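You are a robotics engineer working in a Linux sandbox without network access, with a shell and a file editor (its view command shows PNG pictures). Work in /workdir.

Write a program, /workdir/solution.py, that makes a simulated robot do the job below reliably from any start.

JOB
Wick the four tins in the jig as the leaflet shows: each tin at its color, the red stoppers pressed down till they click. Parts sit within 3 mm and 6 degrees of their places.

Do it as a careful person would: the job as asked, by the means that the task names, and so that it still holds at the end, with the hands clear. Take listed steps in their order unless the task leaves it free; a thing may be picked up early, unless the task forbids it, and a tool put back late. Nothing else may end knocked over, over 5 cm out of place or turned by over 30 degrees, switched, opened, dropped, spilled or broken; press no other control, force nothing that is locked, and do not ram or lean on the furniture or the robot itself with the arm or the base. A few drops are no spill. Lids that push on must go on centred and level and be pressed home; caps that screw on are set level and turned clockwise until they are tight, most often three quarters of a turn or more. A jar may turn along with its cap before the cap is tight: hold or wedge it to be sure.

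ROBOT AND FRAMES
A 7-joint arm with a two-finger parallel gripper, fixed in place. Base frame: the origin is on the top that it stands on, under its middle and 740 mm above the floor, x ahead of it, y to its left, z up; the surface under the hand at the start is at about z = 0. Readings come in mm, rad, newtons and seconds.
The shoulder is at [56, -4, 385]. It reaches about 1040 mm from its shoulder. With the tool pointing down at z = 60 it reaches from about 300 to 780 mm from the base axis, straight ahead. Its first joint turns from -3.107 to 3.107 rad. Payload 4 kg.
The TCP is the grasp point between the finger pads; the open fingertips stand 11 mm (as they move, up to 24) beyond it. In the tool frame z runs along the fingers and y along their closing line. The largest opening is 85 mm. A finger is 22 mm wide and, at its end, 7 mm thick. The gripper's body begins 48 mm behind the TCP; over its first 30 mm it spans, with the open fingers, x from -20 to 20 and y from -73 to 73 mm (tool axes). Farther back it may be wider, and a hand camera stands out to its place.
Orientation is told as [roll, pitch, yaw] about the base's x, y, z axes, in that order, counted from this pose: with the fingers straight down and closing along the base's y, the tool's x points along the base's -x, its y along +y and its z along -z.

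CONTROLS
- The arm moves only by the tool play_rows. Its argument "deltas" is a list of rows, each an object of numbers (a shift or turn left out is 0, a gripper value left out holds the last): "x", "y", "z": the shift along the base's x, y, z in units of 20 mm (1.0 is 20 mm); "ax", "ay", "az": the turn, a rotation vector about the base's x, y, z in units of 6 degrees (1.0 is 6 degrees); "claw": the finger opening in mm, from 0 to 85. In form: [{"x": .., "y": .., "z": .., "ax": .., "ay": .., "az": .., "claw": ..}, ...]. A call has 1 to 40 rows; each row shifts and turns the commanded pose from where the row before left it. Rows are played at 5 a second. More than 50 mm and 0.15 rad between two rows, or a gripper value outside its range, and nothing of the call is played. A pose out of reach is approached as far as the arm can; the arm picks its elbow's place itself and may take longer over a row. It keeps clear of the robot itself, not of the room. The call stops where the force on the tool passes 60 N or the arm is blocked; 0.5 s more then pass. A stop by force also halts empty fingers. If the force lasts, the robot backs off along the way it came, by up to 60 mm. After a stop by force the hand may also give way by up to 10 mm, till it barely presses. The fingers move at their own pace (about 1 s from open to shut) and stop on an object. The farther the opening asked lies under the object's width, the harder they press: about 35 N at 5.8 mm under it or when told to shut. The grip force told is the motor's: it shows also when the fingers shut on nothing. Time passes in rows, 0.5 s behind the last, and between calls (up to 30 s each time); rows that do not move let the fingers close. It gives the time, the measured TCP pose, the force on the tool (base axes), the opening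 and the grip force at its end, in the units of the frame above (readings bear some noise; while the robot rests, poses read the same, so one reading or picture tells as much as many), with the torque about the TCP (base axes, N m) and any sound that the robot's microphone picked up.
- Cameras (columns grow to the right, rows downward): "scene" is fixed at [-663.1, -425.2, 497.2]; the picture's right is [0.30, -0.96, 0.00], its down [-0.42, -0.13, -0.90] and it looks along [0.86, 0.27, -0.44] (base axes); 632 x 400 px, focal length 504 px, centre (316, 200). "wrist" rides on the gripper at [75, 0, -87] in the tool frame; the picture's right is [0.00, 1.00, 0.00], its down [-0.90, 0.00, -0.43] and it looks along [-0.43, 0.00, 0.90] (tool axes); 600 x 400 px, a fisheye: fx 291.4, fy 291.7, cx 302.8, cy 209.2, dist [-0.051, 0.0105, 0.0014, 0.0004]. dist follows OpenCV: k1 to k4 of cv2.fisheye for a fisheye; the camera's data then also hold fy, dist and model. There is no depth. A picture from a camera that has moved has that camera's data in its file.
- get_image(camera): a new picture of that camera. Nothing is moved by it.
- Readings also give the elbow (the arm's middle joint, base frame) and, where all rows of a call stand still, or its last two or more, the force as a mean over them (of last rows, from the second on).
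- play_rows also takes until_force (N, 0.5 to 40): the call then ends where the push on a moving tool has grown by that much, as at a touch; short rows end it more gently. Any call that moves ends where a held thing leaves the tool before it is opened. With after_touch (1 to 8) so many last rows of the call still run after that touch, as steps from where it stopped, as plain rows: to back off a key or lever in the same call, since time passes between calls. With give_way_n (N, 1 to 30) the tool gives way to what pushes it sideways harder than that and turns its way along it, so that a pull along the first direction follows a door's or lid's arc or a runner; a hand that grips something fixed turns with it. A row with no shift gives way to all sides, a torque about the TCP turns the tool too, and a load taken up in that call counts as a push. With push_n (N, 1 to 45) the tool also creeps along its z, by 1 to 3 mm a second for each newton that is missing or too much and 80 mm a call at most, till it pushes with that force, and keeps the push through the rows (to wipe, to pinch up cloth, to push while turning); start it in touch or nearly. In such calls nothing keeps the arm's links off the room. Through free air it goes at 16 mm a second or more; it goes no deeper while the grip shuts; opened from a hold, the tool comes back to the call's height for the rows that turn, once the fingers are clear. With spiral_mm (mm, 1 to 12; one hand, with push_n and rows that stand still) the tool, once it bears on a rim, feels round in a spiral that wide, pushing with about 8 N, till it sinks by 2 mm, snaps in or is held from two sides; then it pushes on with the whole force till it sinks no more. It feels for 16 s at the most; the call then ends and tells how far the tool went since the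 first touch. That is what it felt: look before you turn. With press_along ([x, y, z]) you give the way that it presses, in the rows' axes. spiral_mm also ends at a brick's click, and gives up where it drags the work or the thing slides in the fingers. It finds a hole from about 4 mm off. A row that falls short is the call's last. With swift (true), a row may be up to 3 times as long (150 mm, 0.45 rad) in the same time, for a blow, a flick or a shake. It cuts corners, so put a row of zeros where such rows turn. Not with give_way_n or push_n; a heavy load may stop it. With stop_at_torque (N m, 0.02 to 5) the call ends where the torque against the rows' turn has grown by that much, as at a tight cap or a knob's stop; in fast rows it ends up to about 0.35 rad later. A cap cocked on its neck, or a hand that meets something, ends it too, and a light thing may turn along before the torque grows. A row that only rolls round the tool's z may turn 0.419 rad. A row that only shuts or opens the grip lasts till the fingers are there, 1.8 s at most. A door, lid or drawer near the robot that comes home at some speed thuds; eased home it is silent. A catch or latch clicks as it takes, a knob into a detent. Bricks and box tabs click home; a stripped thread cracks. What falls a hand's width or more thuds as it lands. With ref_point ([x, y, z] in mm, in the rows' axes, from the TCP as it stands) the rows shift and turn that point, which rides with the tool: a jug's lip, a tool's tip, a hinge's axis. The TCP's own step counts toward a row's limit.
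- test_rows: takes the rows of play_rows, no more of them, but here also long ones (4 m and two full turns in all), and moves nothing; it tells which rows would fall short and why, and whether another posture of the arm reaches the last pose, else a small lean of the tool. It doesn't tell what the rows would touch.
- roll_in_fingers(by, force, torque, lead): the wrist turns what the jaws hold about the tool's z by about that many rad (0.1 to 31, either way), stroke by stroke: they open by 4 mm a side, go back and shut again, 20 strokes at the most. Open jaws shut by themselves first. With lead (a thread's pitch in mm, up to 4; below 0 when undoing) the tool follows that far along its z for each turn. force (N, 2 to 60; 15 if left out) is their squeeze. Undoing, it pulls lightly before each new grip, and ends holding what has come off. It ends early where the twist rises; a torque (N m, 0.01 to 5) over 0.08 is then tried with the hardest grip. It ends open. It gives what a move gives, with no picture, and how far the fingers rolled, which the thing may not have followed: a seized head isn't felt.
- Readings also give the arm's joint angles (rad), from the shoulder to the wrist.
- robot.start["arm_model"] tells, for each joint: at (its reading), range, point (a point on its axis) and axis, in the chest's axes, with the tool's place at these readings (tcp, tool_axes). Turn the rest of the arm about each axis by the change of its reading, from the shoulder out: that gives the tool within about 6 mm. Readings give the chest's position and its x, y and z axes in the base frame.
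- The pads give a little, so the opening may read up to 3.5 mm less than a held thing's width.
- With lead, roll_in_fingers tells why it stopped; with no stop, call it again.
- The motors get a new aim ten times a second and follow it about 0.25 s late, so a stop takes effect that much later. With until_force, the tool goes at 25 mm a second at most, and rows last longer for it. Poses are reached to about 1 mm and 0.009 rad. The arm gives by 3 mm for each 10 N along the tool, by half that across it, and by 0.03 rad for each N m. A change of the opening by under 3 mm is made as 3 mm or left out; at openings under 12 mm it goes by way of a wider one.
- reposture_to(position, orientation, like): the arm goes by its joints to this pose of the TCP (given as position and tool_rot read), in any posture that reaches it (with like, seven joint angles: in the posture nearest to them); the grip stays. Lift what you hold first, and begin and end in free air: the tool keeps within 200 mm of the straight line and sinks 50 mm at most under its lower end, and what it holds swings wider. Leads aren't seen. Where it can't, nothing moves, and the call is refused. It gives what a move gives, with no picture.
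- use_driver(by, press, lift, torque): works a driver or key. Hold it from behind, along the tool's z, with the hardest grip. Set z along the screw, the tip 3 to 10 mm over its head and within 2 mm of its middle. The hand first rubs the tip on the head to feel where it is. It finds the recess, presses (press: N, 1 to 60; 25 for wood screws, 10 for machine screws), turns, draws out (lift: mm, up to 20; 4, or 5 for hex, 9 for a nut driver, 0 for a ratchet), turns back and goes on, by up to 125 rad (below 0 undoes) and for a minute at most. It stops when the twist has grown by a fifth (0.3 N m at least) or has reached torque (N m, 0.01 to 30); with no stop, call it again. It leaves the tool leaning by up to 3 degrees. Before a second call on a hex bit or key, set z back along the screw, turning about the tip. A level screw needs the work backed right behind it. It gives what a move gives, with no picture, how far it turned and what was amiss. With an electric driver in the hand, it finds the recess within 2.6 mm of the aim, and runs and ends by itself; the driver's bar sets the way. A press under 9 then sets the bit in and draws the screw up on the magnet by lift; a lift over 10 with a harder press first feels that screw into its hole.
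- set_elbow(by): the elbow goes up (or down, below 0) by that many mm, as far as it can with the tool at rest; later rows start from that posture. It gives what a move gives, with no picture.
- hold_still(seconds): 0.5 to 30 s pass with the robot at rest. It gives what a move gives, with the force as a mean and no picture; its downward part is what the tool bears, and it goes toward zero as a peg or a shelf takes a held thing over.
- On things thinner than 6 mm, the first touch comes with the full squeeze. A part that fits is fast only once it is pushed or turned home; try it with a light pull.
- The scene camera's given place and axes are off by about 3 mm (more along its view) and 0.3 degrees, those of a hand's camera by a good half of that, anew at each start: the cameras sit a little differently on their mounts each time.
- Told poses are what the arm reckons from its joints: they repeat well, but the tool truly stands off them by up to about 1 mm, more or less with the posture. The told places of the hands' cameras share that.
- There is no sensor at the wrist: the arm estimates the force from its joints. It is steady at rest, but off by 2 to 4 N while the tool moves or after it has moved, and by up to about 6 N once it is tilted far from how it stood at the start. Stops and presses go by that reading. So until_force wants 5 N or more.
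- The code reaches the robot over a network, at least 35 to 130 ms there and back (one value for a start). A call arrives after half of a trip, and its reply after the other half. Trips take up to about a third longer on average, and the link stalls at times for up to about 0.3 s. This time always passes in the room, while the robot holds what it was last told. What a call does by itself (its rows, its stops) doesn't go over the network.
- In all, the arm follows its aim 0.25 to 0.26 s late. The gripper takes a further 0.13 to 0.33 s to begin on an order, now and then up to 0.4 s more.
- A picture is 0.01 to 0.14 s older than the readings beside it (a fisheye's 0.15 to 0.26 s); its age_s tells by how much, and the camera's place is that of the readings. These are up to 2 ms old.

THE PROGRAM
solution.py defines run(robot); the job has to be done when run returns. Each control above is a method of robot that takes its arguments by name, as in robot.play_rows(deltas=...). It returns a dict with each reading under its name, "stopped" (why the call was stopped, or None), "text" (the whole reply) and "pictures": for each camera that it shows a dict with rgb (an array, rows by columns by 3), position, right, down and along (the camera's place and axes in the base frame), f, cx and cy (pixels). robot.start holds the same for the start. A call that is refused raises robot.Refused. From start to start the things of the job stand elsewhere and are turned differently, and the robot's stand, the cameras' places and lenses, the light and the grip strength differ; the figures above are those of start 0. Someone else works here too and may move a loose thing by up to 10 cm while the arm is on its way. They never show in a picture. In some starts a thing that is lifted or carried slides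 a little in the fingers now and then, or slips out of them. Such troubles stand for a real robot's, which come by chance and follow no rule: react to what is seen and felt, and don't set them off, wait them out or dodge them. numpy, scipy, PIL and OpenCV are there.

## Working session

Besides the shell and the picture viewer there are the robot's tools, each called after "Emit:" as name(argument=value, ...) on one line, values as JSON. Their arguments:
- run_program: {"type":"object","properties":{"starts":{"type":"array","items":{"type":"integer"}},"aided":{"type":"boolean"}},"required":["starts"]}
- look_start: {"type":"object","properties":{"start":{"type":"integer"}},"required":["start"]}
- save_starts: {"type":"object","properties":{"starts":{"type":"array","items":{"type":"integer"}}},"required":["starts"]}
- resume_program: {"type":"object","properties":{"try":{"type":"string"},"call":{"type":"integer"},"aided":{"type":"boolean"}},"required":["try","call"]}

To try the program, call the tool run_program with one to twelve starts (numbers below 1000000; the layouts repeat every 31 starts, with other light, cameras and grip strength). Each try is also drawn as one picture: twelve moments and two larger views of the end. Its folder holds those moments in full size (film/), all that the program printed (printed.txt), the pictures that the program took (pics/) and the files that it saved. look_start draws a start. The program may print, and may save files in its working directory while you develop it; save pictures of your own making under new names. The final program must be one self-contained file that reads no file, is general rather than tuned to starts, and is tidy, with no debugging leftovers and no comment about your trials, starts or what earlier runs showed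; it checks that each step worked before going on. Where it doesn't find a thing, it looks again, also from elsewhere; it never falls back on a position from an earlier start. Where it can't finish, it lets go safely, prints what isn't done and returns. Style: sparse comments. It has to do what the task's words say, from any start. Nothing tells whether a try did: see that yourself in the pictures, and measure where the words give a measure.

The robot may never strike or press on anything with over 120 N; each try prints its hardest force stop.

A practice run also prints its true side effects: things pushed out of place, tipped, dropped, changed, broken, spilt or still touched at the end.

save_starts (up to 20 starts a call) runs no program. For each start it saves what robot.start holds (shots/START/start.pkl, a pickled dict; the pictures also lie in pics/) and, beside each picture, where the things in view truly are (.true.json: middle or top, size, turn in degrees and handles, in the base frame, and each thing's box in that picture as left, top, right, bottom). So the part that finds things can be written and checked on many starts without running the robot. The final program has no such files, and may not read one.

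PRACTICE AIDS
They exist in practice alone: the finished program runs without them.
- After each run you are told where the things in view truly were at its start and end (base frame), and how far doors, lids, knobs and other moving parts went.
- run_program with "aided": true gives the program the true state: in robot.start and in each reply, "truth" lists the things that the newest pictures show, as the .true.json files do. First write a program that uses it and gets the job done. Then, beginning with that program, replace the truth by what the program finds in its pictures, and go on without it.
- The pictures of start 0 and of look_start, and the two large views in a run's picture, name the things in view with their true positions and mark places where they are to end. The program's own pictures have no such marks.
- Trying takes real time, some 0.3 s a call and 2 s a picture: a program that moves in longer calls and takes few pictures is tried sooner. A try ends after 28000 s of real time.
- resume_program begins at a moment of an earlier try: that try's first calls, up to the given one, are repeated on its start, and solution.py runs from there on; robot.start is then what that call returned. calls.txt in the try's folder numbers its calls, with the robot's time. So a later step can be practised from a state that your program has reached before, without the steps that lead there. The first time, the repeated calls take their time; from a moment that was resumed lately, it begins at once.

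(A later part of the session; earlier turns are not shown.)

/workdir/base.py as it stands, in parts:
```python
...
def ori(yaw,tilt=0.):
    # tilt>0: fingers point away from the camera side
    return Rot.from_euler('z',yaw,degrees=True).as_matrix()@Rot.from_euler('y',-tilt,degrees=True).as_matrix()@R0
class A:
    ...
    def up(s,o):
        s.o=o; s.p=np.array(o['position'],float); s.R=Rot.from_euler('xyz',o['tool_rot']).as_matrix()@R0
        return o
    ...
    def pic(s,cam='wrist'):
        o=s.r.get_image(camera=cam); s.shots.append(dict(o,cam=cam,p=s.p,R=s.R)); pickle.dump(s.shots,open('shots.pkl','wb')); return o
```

```bash
cd /workdir; ls runs/003_start0 runs/003_start0/pics; head -c 7000 runs/003_start0/printed.txt | cut -c1-900; head -8 runs/003_start0/calls.txt | cut -c1-200
cat > mont.py <<'E'
import sys,cv2,numpy as np
def mont(ims,cols,out='v/a.png',sc=1,names=None):
    ims=[cv2.resize(i,None,fx=sc,fy=sc,interpolation=cv2.INTER_CUBIC if sc>1 else cv2.INTER_AREA) for i in ims]
    ims=[i if i.ndim==3 else np.dstack([i]*3) for i in ims]
    h=max(i.shape[0] for i in ims);w=max(i.shape[1] for i in ims);rows=-(-len(ims)//cols)
    M=np.zeros((rows*h,cols*w,3),np.uint8)
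    for k,i in enumerate(ims):
        M[k//cols*h:k//cols*h+i.shape[0],k%cols*w:k%cols*w+i.shape[1]]=i
        cv2.putText(M,str(names[k] if names else k),(k%cols*w+3,k//cols*h+14),0,.5,(0,255,0),1)
    cv2.imwrite(out,M)
if __name__=='__main__':
    fs=sys.argv[3:]
    mont([cv2.imread(f) for f in fs],int(sys.argv[1]),sc=float(sys.argv[2]),names=[f.split('/')[-1][:-4] for f in fs])
E
python3 mont.py 3 1 $(ls runs/003_start0/pics/*wrist.png | sed -n 2,13p)
```

```text
runs/003_start0:
calls.txt
film
film.png
pics
printed.txt
shots.pkl
solution.py

runs/003_start0/pics:
000_scene.json
000_scene.png
000_wrist.json
000_wrist.png
002_wrist.json
002_wrist.png
013_wrist.json
013_wrist.png
016_wrist.json
016_wrist.png
019_wrist.json
019_wrist.png
022_wrist.json
022_wrist.png
026_wrist.json
026_wrist.png
028_wrist.json
028_wrist.png
029_scene.json
029_scene.png
031_wrist.json
031_wrist.png
036_wrist.json
036_wrist.png
040_wrist.json
040_wrist.png
043_wrist.json
043_wrist.png
045_wrist.json
045_wrist.png
046_scene.json
046_scene.png
049_wrist.json
049_wrist.png
050_scene.json
050_scene.png
052_wrist.json
052_wrist.png
053_scene.json
053_scene.png
055_wrist.json
055_wrist.png
056_scene.json
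056_scene.png
058_wrist.json
058_wrist.png
059_scene.json
059_scene.png
061_wrist.json
061_wrist.png
062_scene.json
062_scene.png
064_wrist.json
064_wrist.png
065_scene.json
065_scene.png
['Refused', 'start']
go [ 300. -230.  300.] err [0.3 0.5 0.5] [ 0.09 -0.15 -0.05] None t 2.0 F [0.5, 0.8, 0.0] gap 85.1 0.0 [-0.431, 0.323, 0.459, 1.885, -0.157, 1.148, -3.056]
time_s: 2.0
position: [300.3, -229.5, 300.5]
tool_rot: [0.003, 0.174, -0.873]
contact_force: [0.5, 0.8, 0.0]
moment: [-0.08, 0.08, 0.0]
finger_gap: 85.1
grip_force: 0.0
joint angles: [-0.431, 0.323, 0.459, 1.885, -0.157, 1.148, -3.056]
elbow: [181.0, -62.1, 783.0]
joints allow a turn about the tool's z of: [0.0, -6.283]
chest position: [-0.1, -0.0, 384.8]
chest axes: [[1.0, 0.0, 0.0], [0.0, 1.0, 0.0], [0.0, 0.0, 1.0]] ['stopped', 'text', 'time_s', 'position', 'tool_rot', 'contact_force', 'moment', 'finger_gap', 'grip_force', 'joint angles', 'elbow', "joints allow a turn about the tool's z of", 'chest position', 'chest axes', 'truth', 'pictures'] []
taken ['stopped', 'text', 'taken', 'truth', 'pictures']
[{'name': 'teal tin', 'centre': [419.0, -53.0, 21.0], 'size': [59.0, 59.0, 42.0], 'yaw': -142.0, 'tilt': 0, 'foot_top_z': [0.0, 42.0]}, {'name': 'waxed wick', 'centre': [380.0, -102.0, 37.0], 'size': [20.0, 20.0, 74.0], 'yaw': 75.0, 'tilt': 0, 'foot_top_z': [0.0, 74.0]}, {'name': 'wick bar', 'centre': [-59.0, -200.0, 6.0], 'size': [80.0, 16.0, 12.0], 'yaw': 167.0, 'tilt': 0, 'foot_top_z': [0.0, 12.0]}, {'name': 'pink tin', 'centre': [462.0, 97.0, 21.0], 'size': [59.0, 59.0, 42.0], 'yaw': -9.0, 'tilt': 0, 'foot_top_z': [0.0, 42.0]}, {'name': 'waxed wick', 'centre': [310.0, -168.0, 37.0], 'size': [20.0, 20.0, 74.0], 'yaw': 101.0, 'tilt': 0, 'foot_top_z': [0.0, 74.0]}, {'name': 'wick bar', 'centre': [-107.0, -284.0,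 6.0], 'size': [80.0, 16.0, 12.0], 'yaw': -136.0, 'tilt': 0, 'foot_top_z': [0.0, 12.0]}, {'name': 'yellow tin', 'centre': [503.0, -138.0, 21.0], 'size': [59.0, 59.0, 42.0], 'yaw'
[ 300.4 -230.   300.2] [0.004, 0.178, -0.869] 3.1
[ 300.4 -230.   300.2] [0.004, 0.178, -0.869] 3.9
[ 300.4 -230.   300.2] [0.004, 0.178, -0.869] 4.7
[ 300.4 -230.   300.2] [0.004, 0.178, -0.869] 5.6
[ 300.4 -230.   300.2] [0.004, 0.178, -0.869] 6.4
[ 301.3 -229.6  300.1] [0.004, 0.178, -0.869] 7.2
[ 301.2 -229.7  300. ] [0.004, 0.178, -0.869] 8.1
{'stopped': None, 'text': 'would fall short: row 2 (row 2: joint 6, 7 at its end (1 is at the shoulder); short by 398.0 mm and 0.0 rad; no clear posture reaches the last pose from here)', 'would fall short': 'row 2 (row 2: joint 6, 7 at its end (1 is at the shoulder); short by 398.0 mm and 0.0 rad; no clear posture reaches the last pose from here)', 'truth': [{'name': 'teal tin', 'centre': [419.0, -53.0, 21.0], 'size': [59.0, 59.0, 42.0], 'yaw': -142.0, 'tilt': 0, 'foot_top_z': [0.0, 42.0]}, {'name': 'waxed wick', 'centre': [380.0, -102.0, 37.0], 'size': [20.0, 20.0, 74.0], 'yaw': 75.0, 'tilt': 0, 'foot_top_z': [0.0, 74.0]}, {'name': 'wick bar', 'centre': [-59.0, -200.0, 6.0], 'size': [80.0, 16.0, 12.0], 'yaw': 167.0, 'tilt': 0, 'foot_top_z': [0.0, 12.0]}, {'name': 'pink tin', 'centre': [462.0, 97.0, 21.0], 'size': [59.0, 59.0, 42.0], 'yaw': -9.0, 'tilt': 0, 'foot_top_z': [0.0, 42.0]}, {
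go [ 300. -400.  170.] err [-0.2  0.   0.4] [ 0.14  0.26 -0.11] None t 9.9 F [1.3, 0.2, -0.4] gap 85.1 0.1 [-0.922, 0.571, 0.199, 2.037, -0.508, 0.326, -2.477]
go [ 230. -200.  200.] err [ 0.5 -1.  -0.2] [-0.82 -0.21 -0.14] None t 11.7 F [0.6, 0.2, -0.3] gap 85.1 0.1 [-0.532, 0.572, 0.469, 2.03, -0.229, 1.031, -2.869]
go [462.  97. 150.] err [-0.5  1.2  0.1] [-0.    0.17  0.29] None t 14.4 F [-0.6, -0.5, -0.3] gap 85.1 0.0 [0.639, 0.684, 0.588, 1.967, -0.597, 0.672, -2.808]
go [462.  97.  70.] err [-0.4 -0.8 -0.6] [-0.    0.11 -0.06] None t 15.4 F [0.0, -0.6, -0.2] gap 85.1 0.0 [0.531, 0.848, 0.433, 1.986, -0.757, 0.476, -2.672]
go [500.  97.  70.] err [ 0.5 -0.9  0.3] [-0.1   0.04 -0.07] None t 17.0 F [0.6, 0.4, 0.1] gap 85.1 0.1 [0.428, 1.121, 0.506, 1.351, -0.511, 1.257, -2.937]
go [462.  97. 150.] err [-0.5  0.7  0.3] [ 0.4  -0.06  0.11] None t 18.6 F [-0.9, 1.0, 0.5] gap 85.1 0.1 [0.661, 0.691, 0.63, 1.977, -0.653, 0.681, -2.756]
go [ 187. -335.  150.] err [ 1.   0.2 -0.1] [ 0.01  0.16 -0
1 2.0 s play_rows
2 2.2 s get_image
3 3.1 s play_rows
4 3.9 s play_rows
5 4.7 s play_rows
6 5.6 s play_rows
7 6.4 s play_rows
8 7.2 s play_rows
```

View /workdir/v/a.png

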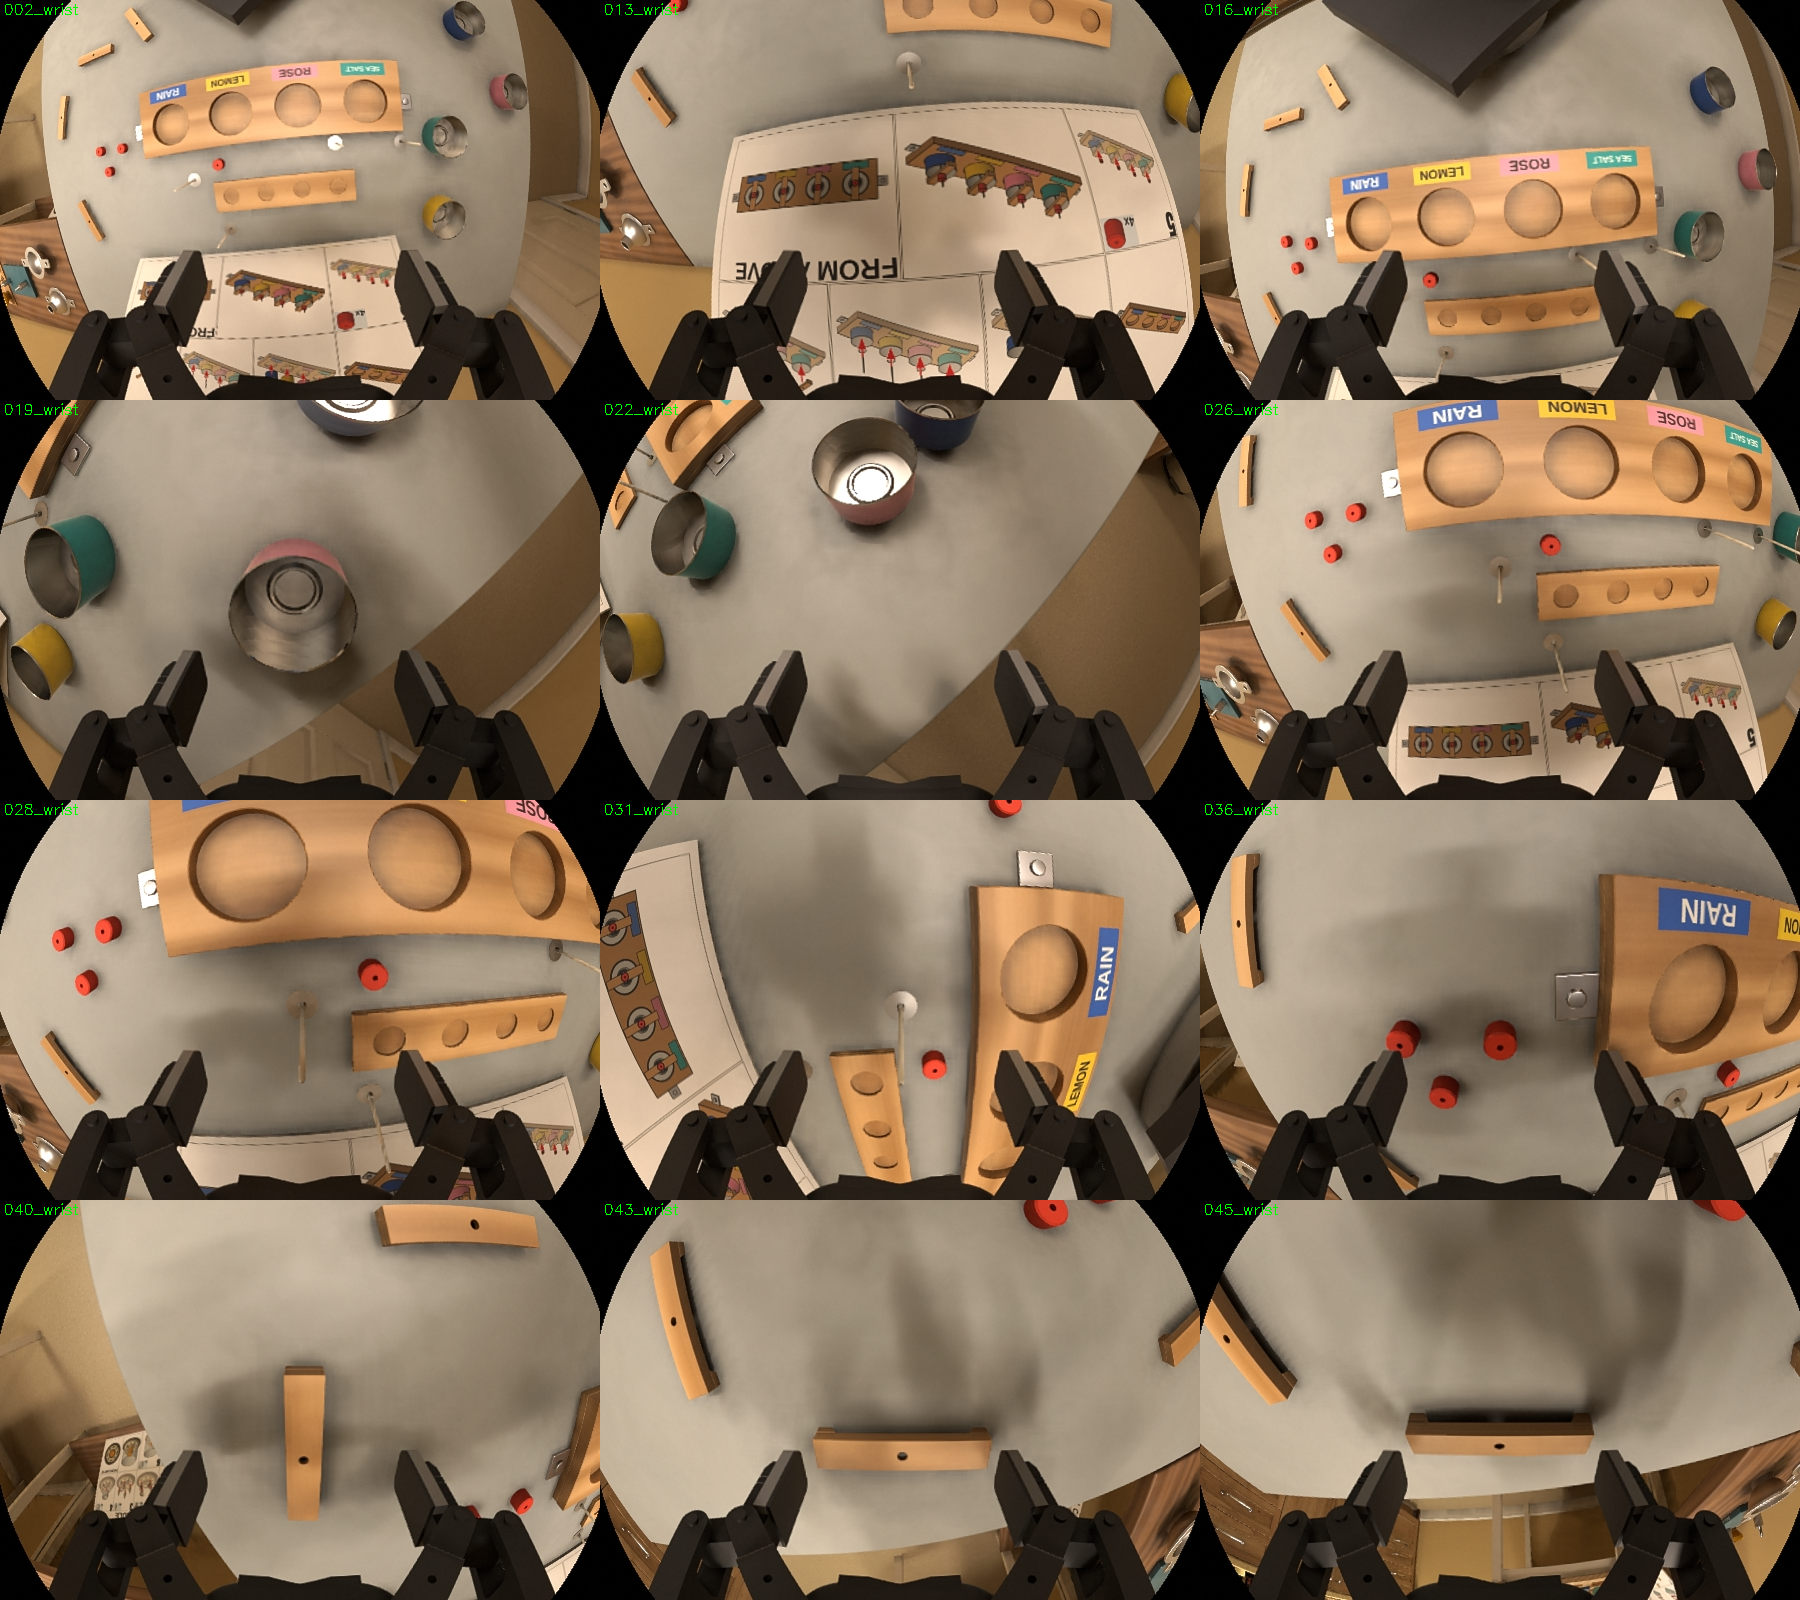

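```bash
cd /workdir; cat > cam.py <<'E'
import numpy as np,cv2,pickle,json
class View:
    def __init__(s,d):
        s.rgb=d['rgb']; s.o=np.array(d['position'],float); s.M=np.array([d['right'],d['down'],d['along']],float)
        s.f=np.array([d['f'],d.get('fy',d['f'])]); s.c=np.array([d['cx'],d['cy']]); s.k=d.get('dist')
    def px(s,P):
        q=(np.asarray(P,float)-s.o)@s.M.T
        if s.k is None: return q[...,:2]/q[...,2:]*s.f+s.c
        r=np.hypot(q[...,0],q[...,1])+1e-9; t=np.arctan2(r,q[...,2]); t2=t*t;k=s.k
        td=t*(1+t2*(k[0]+t2*(k[1]+t2*(k[2]+t2*k[3]))))
        return q[...,:2]*(td/r)[...,None]*s.f+s.c
    def ray(s,uv):
        m=(np.asarray(uv,float)-s.c)/s.f
        if s.k is None: d=np.concatenate([m,np.ones(m.shape[:-1]+(1,))],-1); return d@s.M
        td=np.linalg.norm(m,axis=-1)+1e-9;t=td.copy();k=s.k
        for _ in range(8): t2=t*t; t=td/(1+t2*(k[0]+t2*(k[1]+t2*(k[2]+t2*k[3]))))
        return np.concatenate([m*(np.sin(t)/td)[...,None],np.cos(t)[...,None]],-1)@s.M
    def at(s,uv,z):
        d=s.ray(uv); return s.o+d*((z-s.o[2])/d[...,2])[...,None]
    def ortho(s,c,z,ang,w,h,res):
        a=np.radians(ang);u=np.array([np.cos(a),np.sin(a),0]);v=np.array([np.sin(a),-np.cos(a),0])
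        X,Y=np.meshgrid(np.arange(-w/2,w/2,res),np.arange(-h/2,h/2,res))
        uv=s.px(np.array([c[0],c[1],z])+X[...,None]*u+Y[...,None]*v).astype(np.float32)
        return cv2.remap(s.rgb,uv[...,0],uv[...,1],cv2.INTER_CUBIC)[:,:,::-1].copy()
def load(f):
    d=json.load(open(f[:-4]+'.json')); d['rgb']=cv2.imread(f)[:,:,::-1].copy(); return View(d)
E
cat > m.py <<'E'
from cam import *; from mont import mont
D='runs/003_start0/pics/'
c=lambda n,x,y,w=60:cv2.imread(D+n+'.png')[max(0,y-w):y+w,max(0,x-w):x+w]
mont([c('013_wrist',210,185,75),c('019_wrist',293,205,75),c('028_wrist',302,240,75),c('031_wrist',302,240,75),c('036_wrist',280,250,75),c('045_wrist',270,230,75)],3,sc=4)
for s in pickle.load(open('runs/003_start0/shots.pkl','rb'))[:8]:
    if s['cam']=='wrist':
        v=View(s['pictures']['wrist']); print(((v.o-s['p'])@s['R']).round(2),(v.M@s['R']).round(4).ravel())
for i in range(8):
    s=pickle.load(open(f'shots/{i}/start.pkl','rb'));w=s['pictures']['wrist'];print(w['position']-s['position'],w['along'],w['f'],w['cx'],w['cy'],w['dist'],w['rgb'].shape,s['chest position'],s['arm_model']['point'][0],s['joint angles'])
mont([cv2.imread(f'shots/{i}/pics/000_wrist.png') for i in range(1,31)],5,out='v/b.png',sc=.62,names=list(range(1,31)))
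E
python3 m.py
```

```text
[ 74.12  -0.28 -87.39] [ 1.200e-03  1.000e+00  1.100e-03 -9.033e-01  1.600e-03 -4.291e-01
 -4.291e-01 -5.000e-04  9.033e-01]
[ 74.88  -0.48 -86.99] [-1.100e-03  1.000e+00  1.700e-03 -9.009e-01 -2.000e-04 -4.341e-01
 -4.340e-01 -2.000e-03  9.009e-01]
[ 74.69  -0.12 -87.45] [-1.6000e-03  1.0001e+00 -1.0000e-04 -9.0310e-01 -1.3000e-03 -4.2930e-01
 -4.2930e-01 -6.0000e-04  9.0320e-01]
[ 74.94  -0.3  -87.63] [-8.000e-04  1.000e+00  1.500e-03 -9.026e-01 -1.000e-04 -4.306e-01
 -4.306e-01 -1.700e-03  9.026e-01]
[ 7.479e+01 -4.000e-02 -8.780e+01] [ 0.000e+00  1.000e+00  3.000e-04 -9.027e-01  1.000e-04 -4.304e-01
 -4.304e-01 -3.000e-04  9.027e-01]
[ 7.445e+01  4.000e-02 -8.755e+01] [-5.000e-04  1.000e+00  1.600e-03 -9.022e-01  4.000e-04 -4.314e-01
 -4.315e-01 -1.600e-03  9.021e-01]
[ 74.53   0.11 -87.35] [-6.000e-04  1.000e+00  8.000e-04 -9.019e-01 -3.000e-04 -4.320e-01
 -4.320e-01 -1.100e-03  9.018e-01]
[-74.7  -0.2  87.6] [ 0.4301 -0.0016 -0.9028] 291.4 302.8 209.2 [-0.051   0.0105  0.0014  0.0004] (400, 600, 3) [-0.1, -0.0, 384.8] [60.0, 0.0, -128.3] [-0.714, 0.546, 0.103, 1.639, -0.065, 0.96, -2.3]
[-74.5   0.2  87.6] [ 4.291e-01 -5.000e-04 -9.033e-01] 291.4 302.8 209.2 [-0.051   0.0105  0.0014  0.0004] (400, 600, 3) [0.0, -0.0, 384.9] [60.0, 0.0, -128.3] [1.337, 0.426, -0.157, 1.719, 0.075, 1.0, 1.623]
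[-74.7  -0.6  87.4] [ 0.4304  0.0021 -0.9027] 291.4 302.8 209.2 [-0.051   0.0105  0.0014  0.0004] (400, 600, 3) [0.1, 0.0, 384.7] [60.0, 0.0, -128.3] [1.241, 0.506, -0.113, 1.41, 0.058, 1.225, 1.784]
[-75.5   0.2  87.6] [ 0.4298 -0.0018 -0.9029] 291.4 302.8 209.2 [-0.051   0.0105  0.0014  0.0004] (400, 600, 3) [-0.0, 0.1, 384.6] [60.0, 0.0, -128.3] [-0.065, 0.614, -0.661, 1.703, 0.442, 0.976, 2.381]
[-74.7  -0.4  87.9] [ 4.301e-01  9.000e-04 -9.027e-01] 291.4 302.8 209.2 [-0.051   0.0105  0.0014  0.0004] (400, 600, 3) [0.1, 0.0, 384.7] [60.0, 0.0, -128.3] [1.285, 0.661, -0.171, 1.426, 0.119, 1.065, 1.665]
[-75.4  -0.4  87.4] [ 4.298e-01  3.000e-04 -9.029e-01] 291.4 302.8 209.2 [-0.051   0.0105  0.0014  0.0004] (400, 600, 3) [-0.1, -0.2, 384.8] [60.0, 0.0, -128.3] [0.829, 0.389, -0.127, 1.665, 0.054, 1.091, 2.168]
[-74.6  -0.2  87.6] [ 4.300e-01 -4.000e-04 -9.029e-01] 291.4 302.8 209.2 [-0.051   0.0105  0.0014  0.0004] (400, 600, 3) [0.0, 0.1, 385.0] [60.0, 0.0, -128.3] [-0.567, 0.84, -1.171, 1.382, 0.768, 1.412, 2.548]
[-75.3   0.4  87.6] [ 4.301e-01 -6.000e-04 -9.028e-01] 291.4 302.8 209.2 [-0.051   0.0105  0.0014  0.0004] (400, 600, 3) [0.1, -0.0, 384.8] [60.0, 0.0, -128.3] [0.785, 0.353, -0.147, 1.932, 0.066, 0.86, 2.175]
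```

View /workdir/v/a.png

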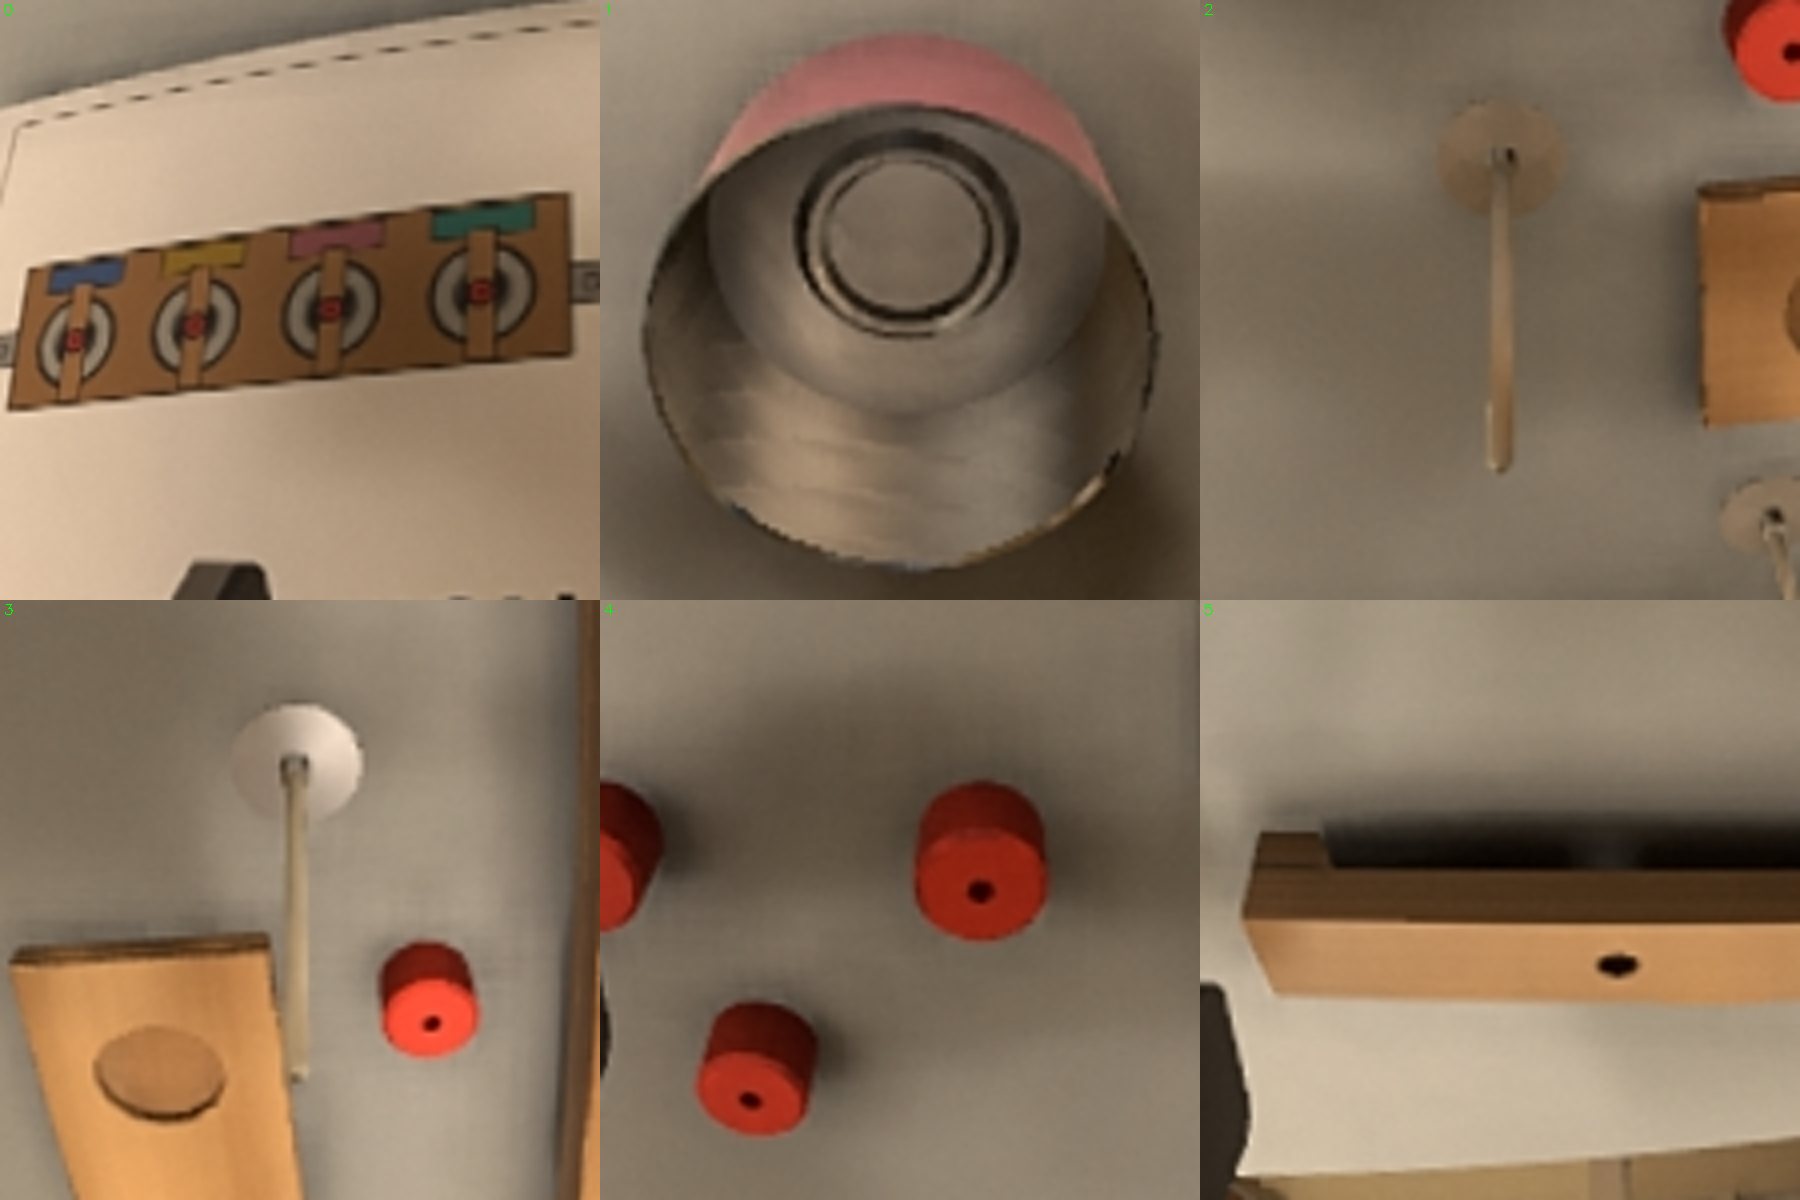

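View /workdir/v/b.png

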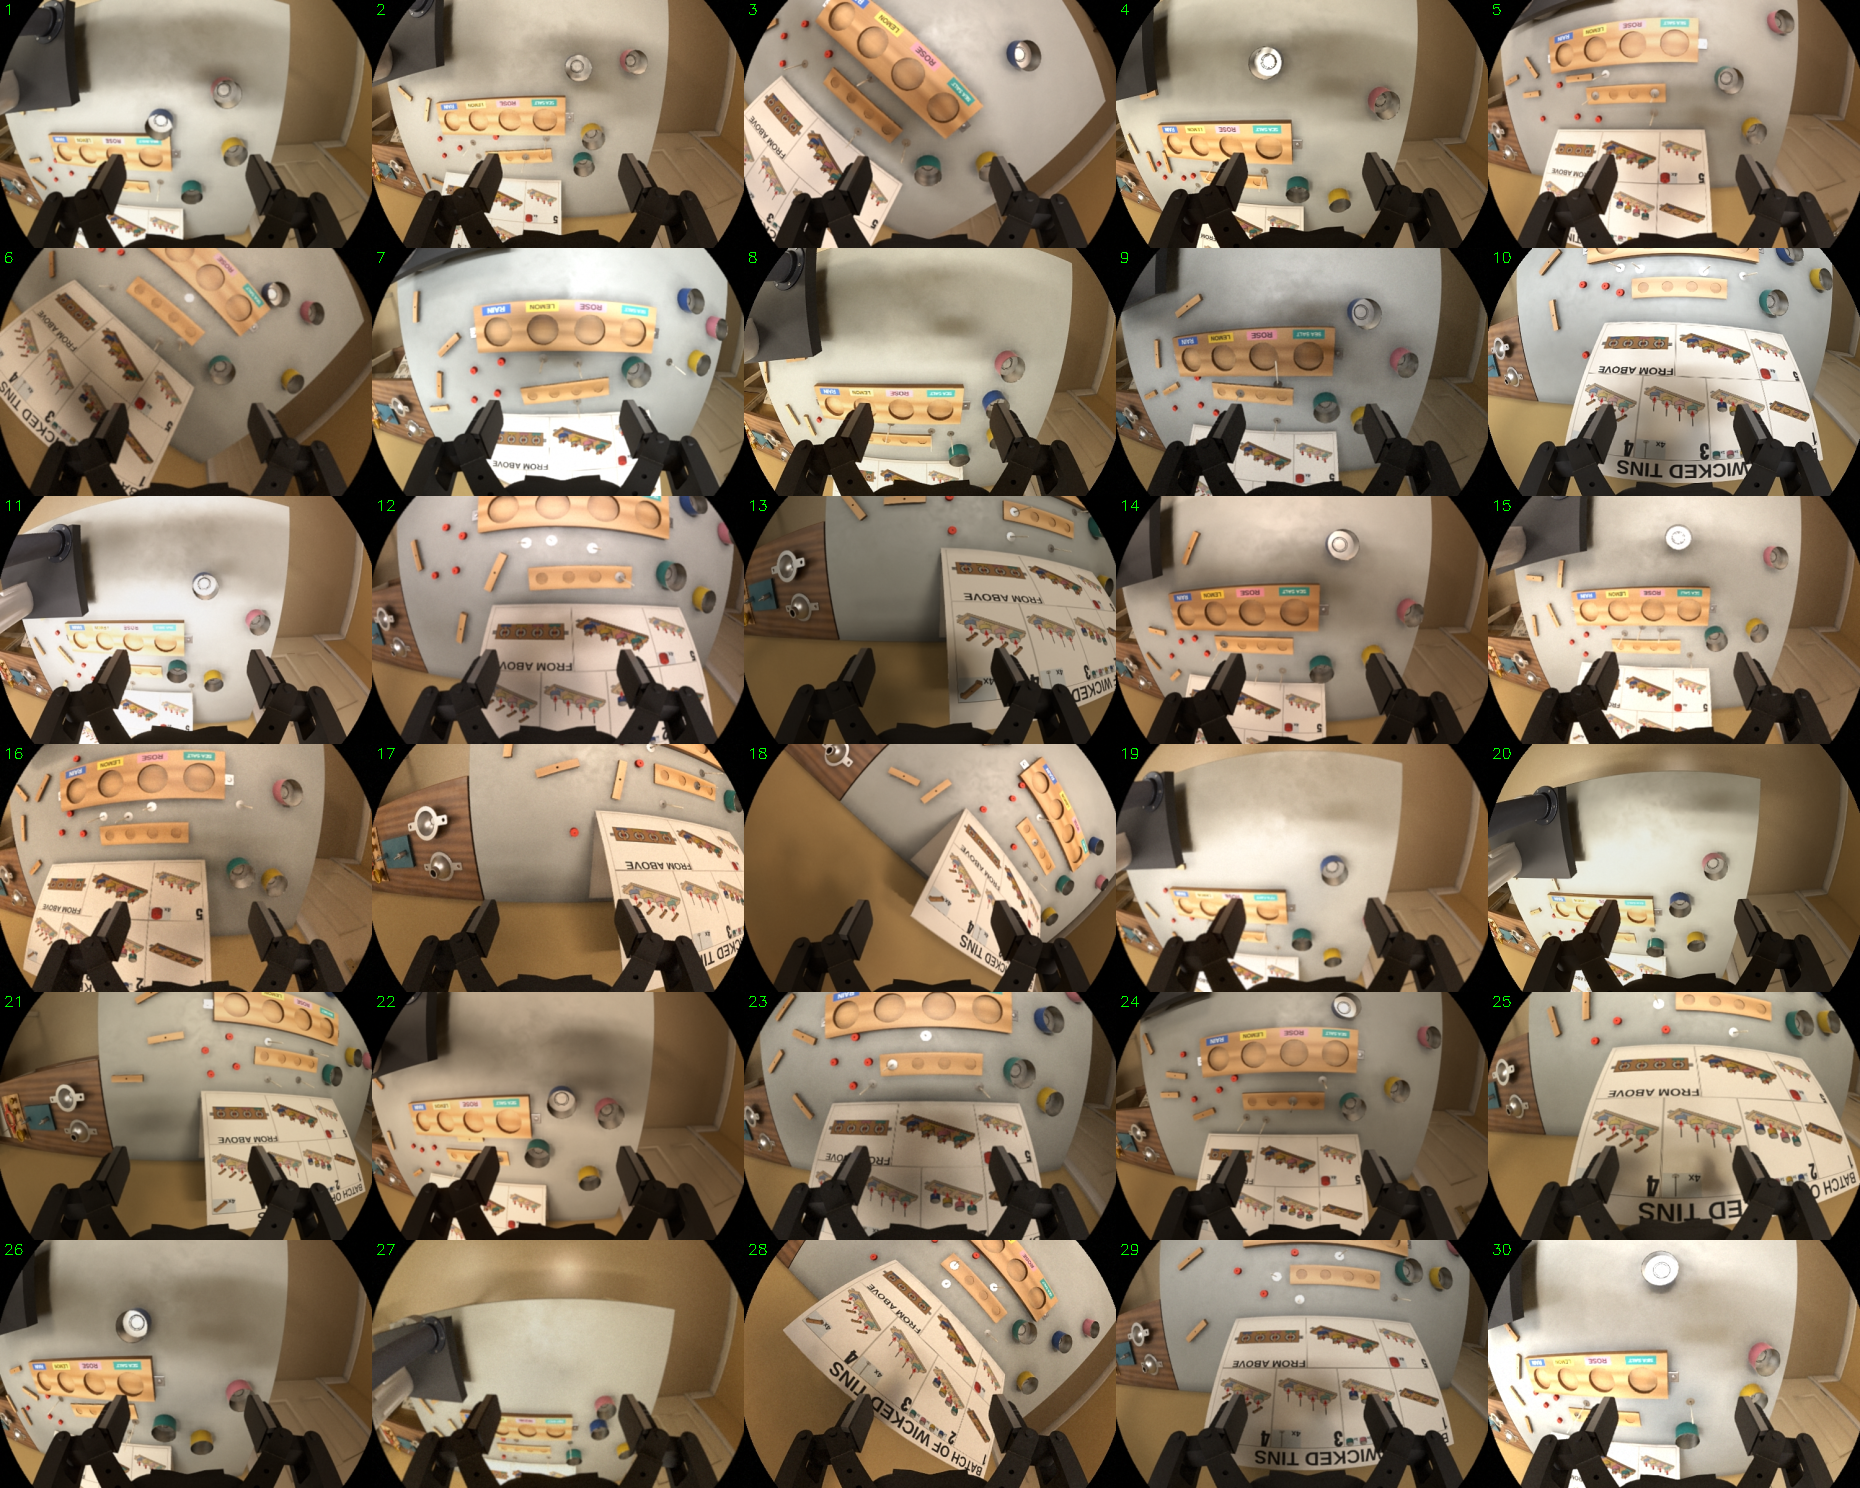

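```bash
cd /workdir; cat > m.py <<'E'
from cam import *; from mont import mont
from scipy.optimize import least_squares
D='runs/003_start0/pics/'
vs=[load(D+n+'_wrist.png') for n in('002','016','026')]
# jig top height by photo-consistency
for z in range(10,28,2):
    o=[cv2.cvtColor(v.ortho((210,-200),z,45,300,90,1),cv2.COLOR_BGR2LAB).astype(float) for v in vs]
    o=[x-cv2.GaussianBlur(x,(0,0),5) for x in o]
    print(z,[round(np.corrcoef(o[0].ravel(),x.ravel())[0,1],3) for x in o[1:]])
ims=[v.ortho((210,-200),18,45,440,300,.5) for v in vs]+[vs[0].ortho((300,-290),0,45,660,450,.75)]
for im in ims:
    for x in range(40,880,100): cv2.line(im,(x,0),(x,600),(255,0,0))
    for x in range(0,600,100): cv2.line(im,(0,x),(880,x),(255,0,0))
mont(ims,2)
c=lambda n,x,y,w=60:cv2.imread(D+n+'.png')[max(0,y-w):y+w,max(0,x-w):x+w]
mont([cv2.imread(D+n+'.png') for n in('029_scene','046_scene','050_scene','059_scene','058_wrist','064_wrist')],3,out='v/b.png')
E
python3 m.py
```

```text
10 [np.float64(0.633), np.float64(0.247)]
12 [np.float64(0.664), np.float64(0.308)]
14 [np.float64(0.683), np.float64(0.38)]
16 [np.float64(0.689), np.float64(0.467)]
18 [np.float64(0.684), np.float64(0.557)]
20 [np.float64(0.666), np.float64(0.623)]
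22 [np.float64(0.638), np.float64(0.625)]
24 [np.float64(0.602), np.float64(0.584)]
26 [np.float64(0.561), np.float64(0.538)]
```

View /workdir/v/a.png

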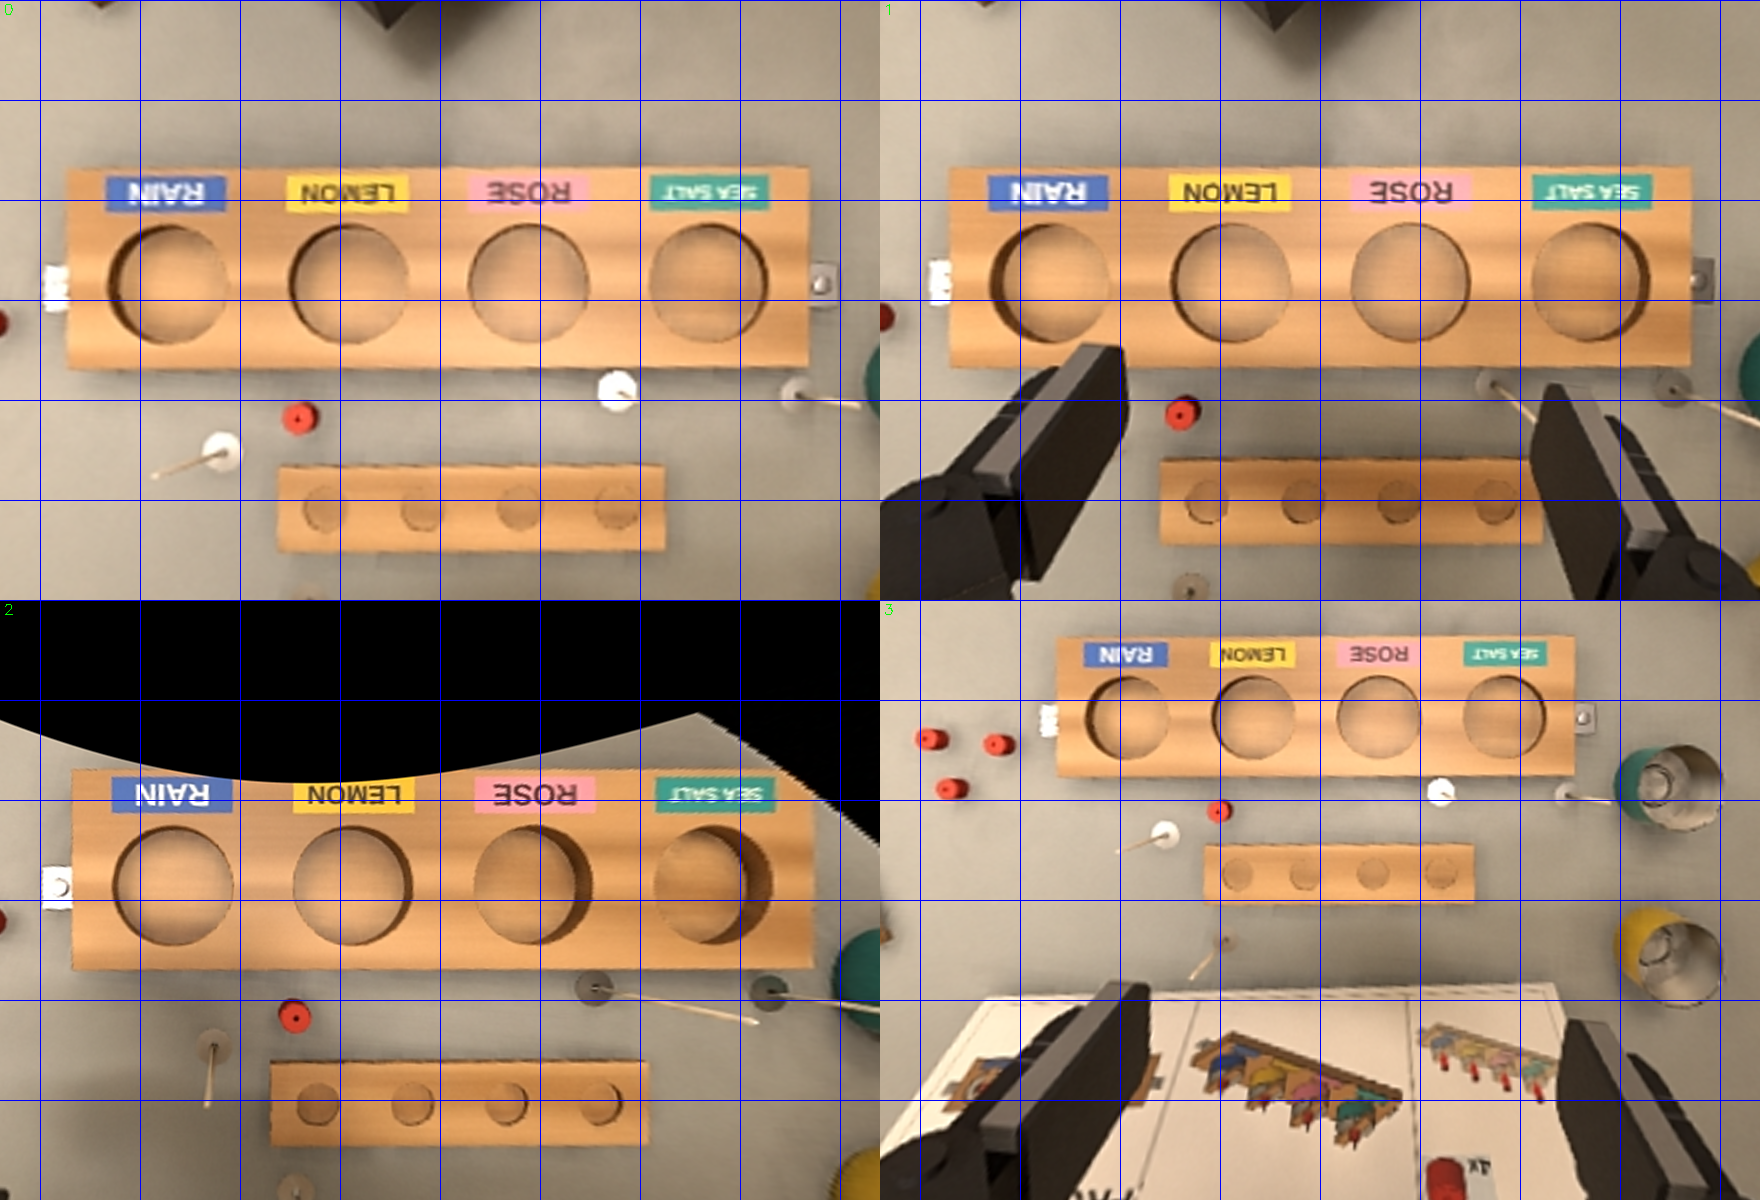

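View /workdir/v/b.png

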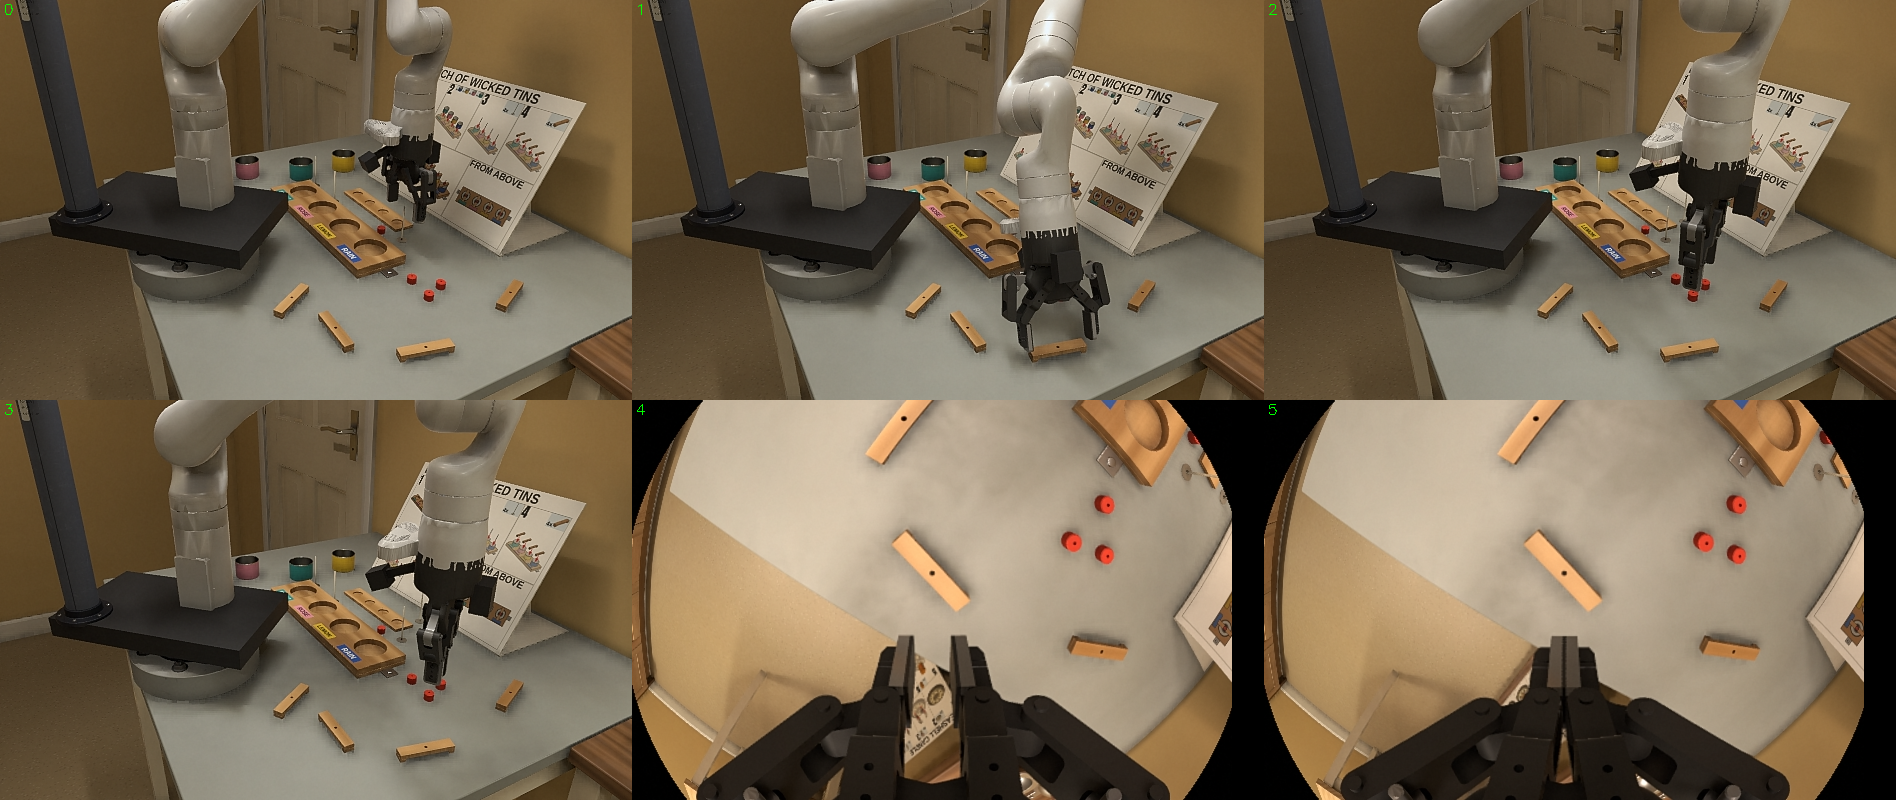

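```bash
cd /workdir
cat base.py > solution.py; cat >> solution.py <<'E'
def run(robot):
    a=A(robot)
    cp,cR=a.p.copy(),a.R.copy()
    def go(p,R=None,step=45,still=0,tag='',**k):
        nonlocal cp,cR
        p=np.array(p,float); R=cR if R is None else R
        d=p-cp; w=Rot.from_matrix(R@cR.T).as_rotvec()
        n=int(max(1,np.ceil(np.linalg.norm(d)/step),np.ceil(np.linalg.norm(w)/.14)))
        row=dict(zip(('x','y','z','ax','ay','az'),map(float,np.r_[d/n/20,np.degrees(w)/n/6])))
        o=a.up(robot.play_rows(deltas=[row]*n+[{'x':0.}]*still,**k)); cp,cR=p,R
        print(tag,d.round(1),'err',(a.p-p).round(1),(1000*Rot.from_matrix(a.R@R.T).as_rotvec()).round(0),o['stopped'],o['time_s'],o['contact_force'],o['joint angles'])
    for yaw,c in((0,(250,-220,220)),(60,(240,-190,200)),(135,(230,-220,200)),(200,(230,-230,200)),(270,(230,-250,180)),(135,(300,-150,100)),(135,(150,-290,100)),(45,(160,-270,110))):
        go(c,ori(yaw),still=2); a.pic()
    go([108,-290,110],ori(135))
    for i in range(3): go(cp,tag='still')
    rg=np.random.default_rng(0)
    for i in range(10):
        go(cp+rg.normal(0,1.5,3),tag='small')
        if i<5: a.pic()
    for i in range(6): go(cp+[0,0,-2],tag='dz2')
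    for i in range(6): go(cp+[0.3,0,-2],tag='dz2x')
    go(cp+[0,0,20],step=2);go(cp+[0,0,-20],step=2,until_force=6);go(cp+[0,0,20]);go(cp+[0,0,-20],until_force=6)
    go(cp+[0,0,20],ori(20))
    for i in range(3): go(cp,tag='still')
    for i in range(6): go(cp+[0,0,-2],tag='dz2')
    go([236,-163,110],ori(135)); print(a.o['text'][:600]); go([236,-163,90]);go([226,-153,90]); print(a.o['text'][:600]); go([246,-173,100])
E
```

```text
(no output)
```

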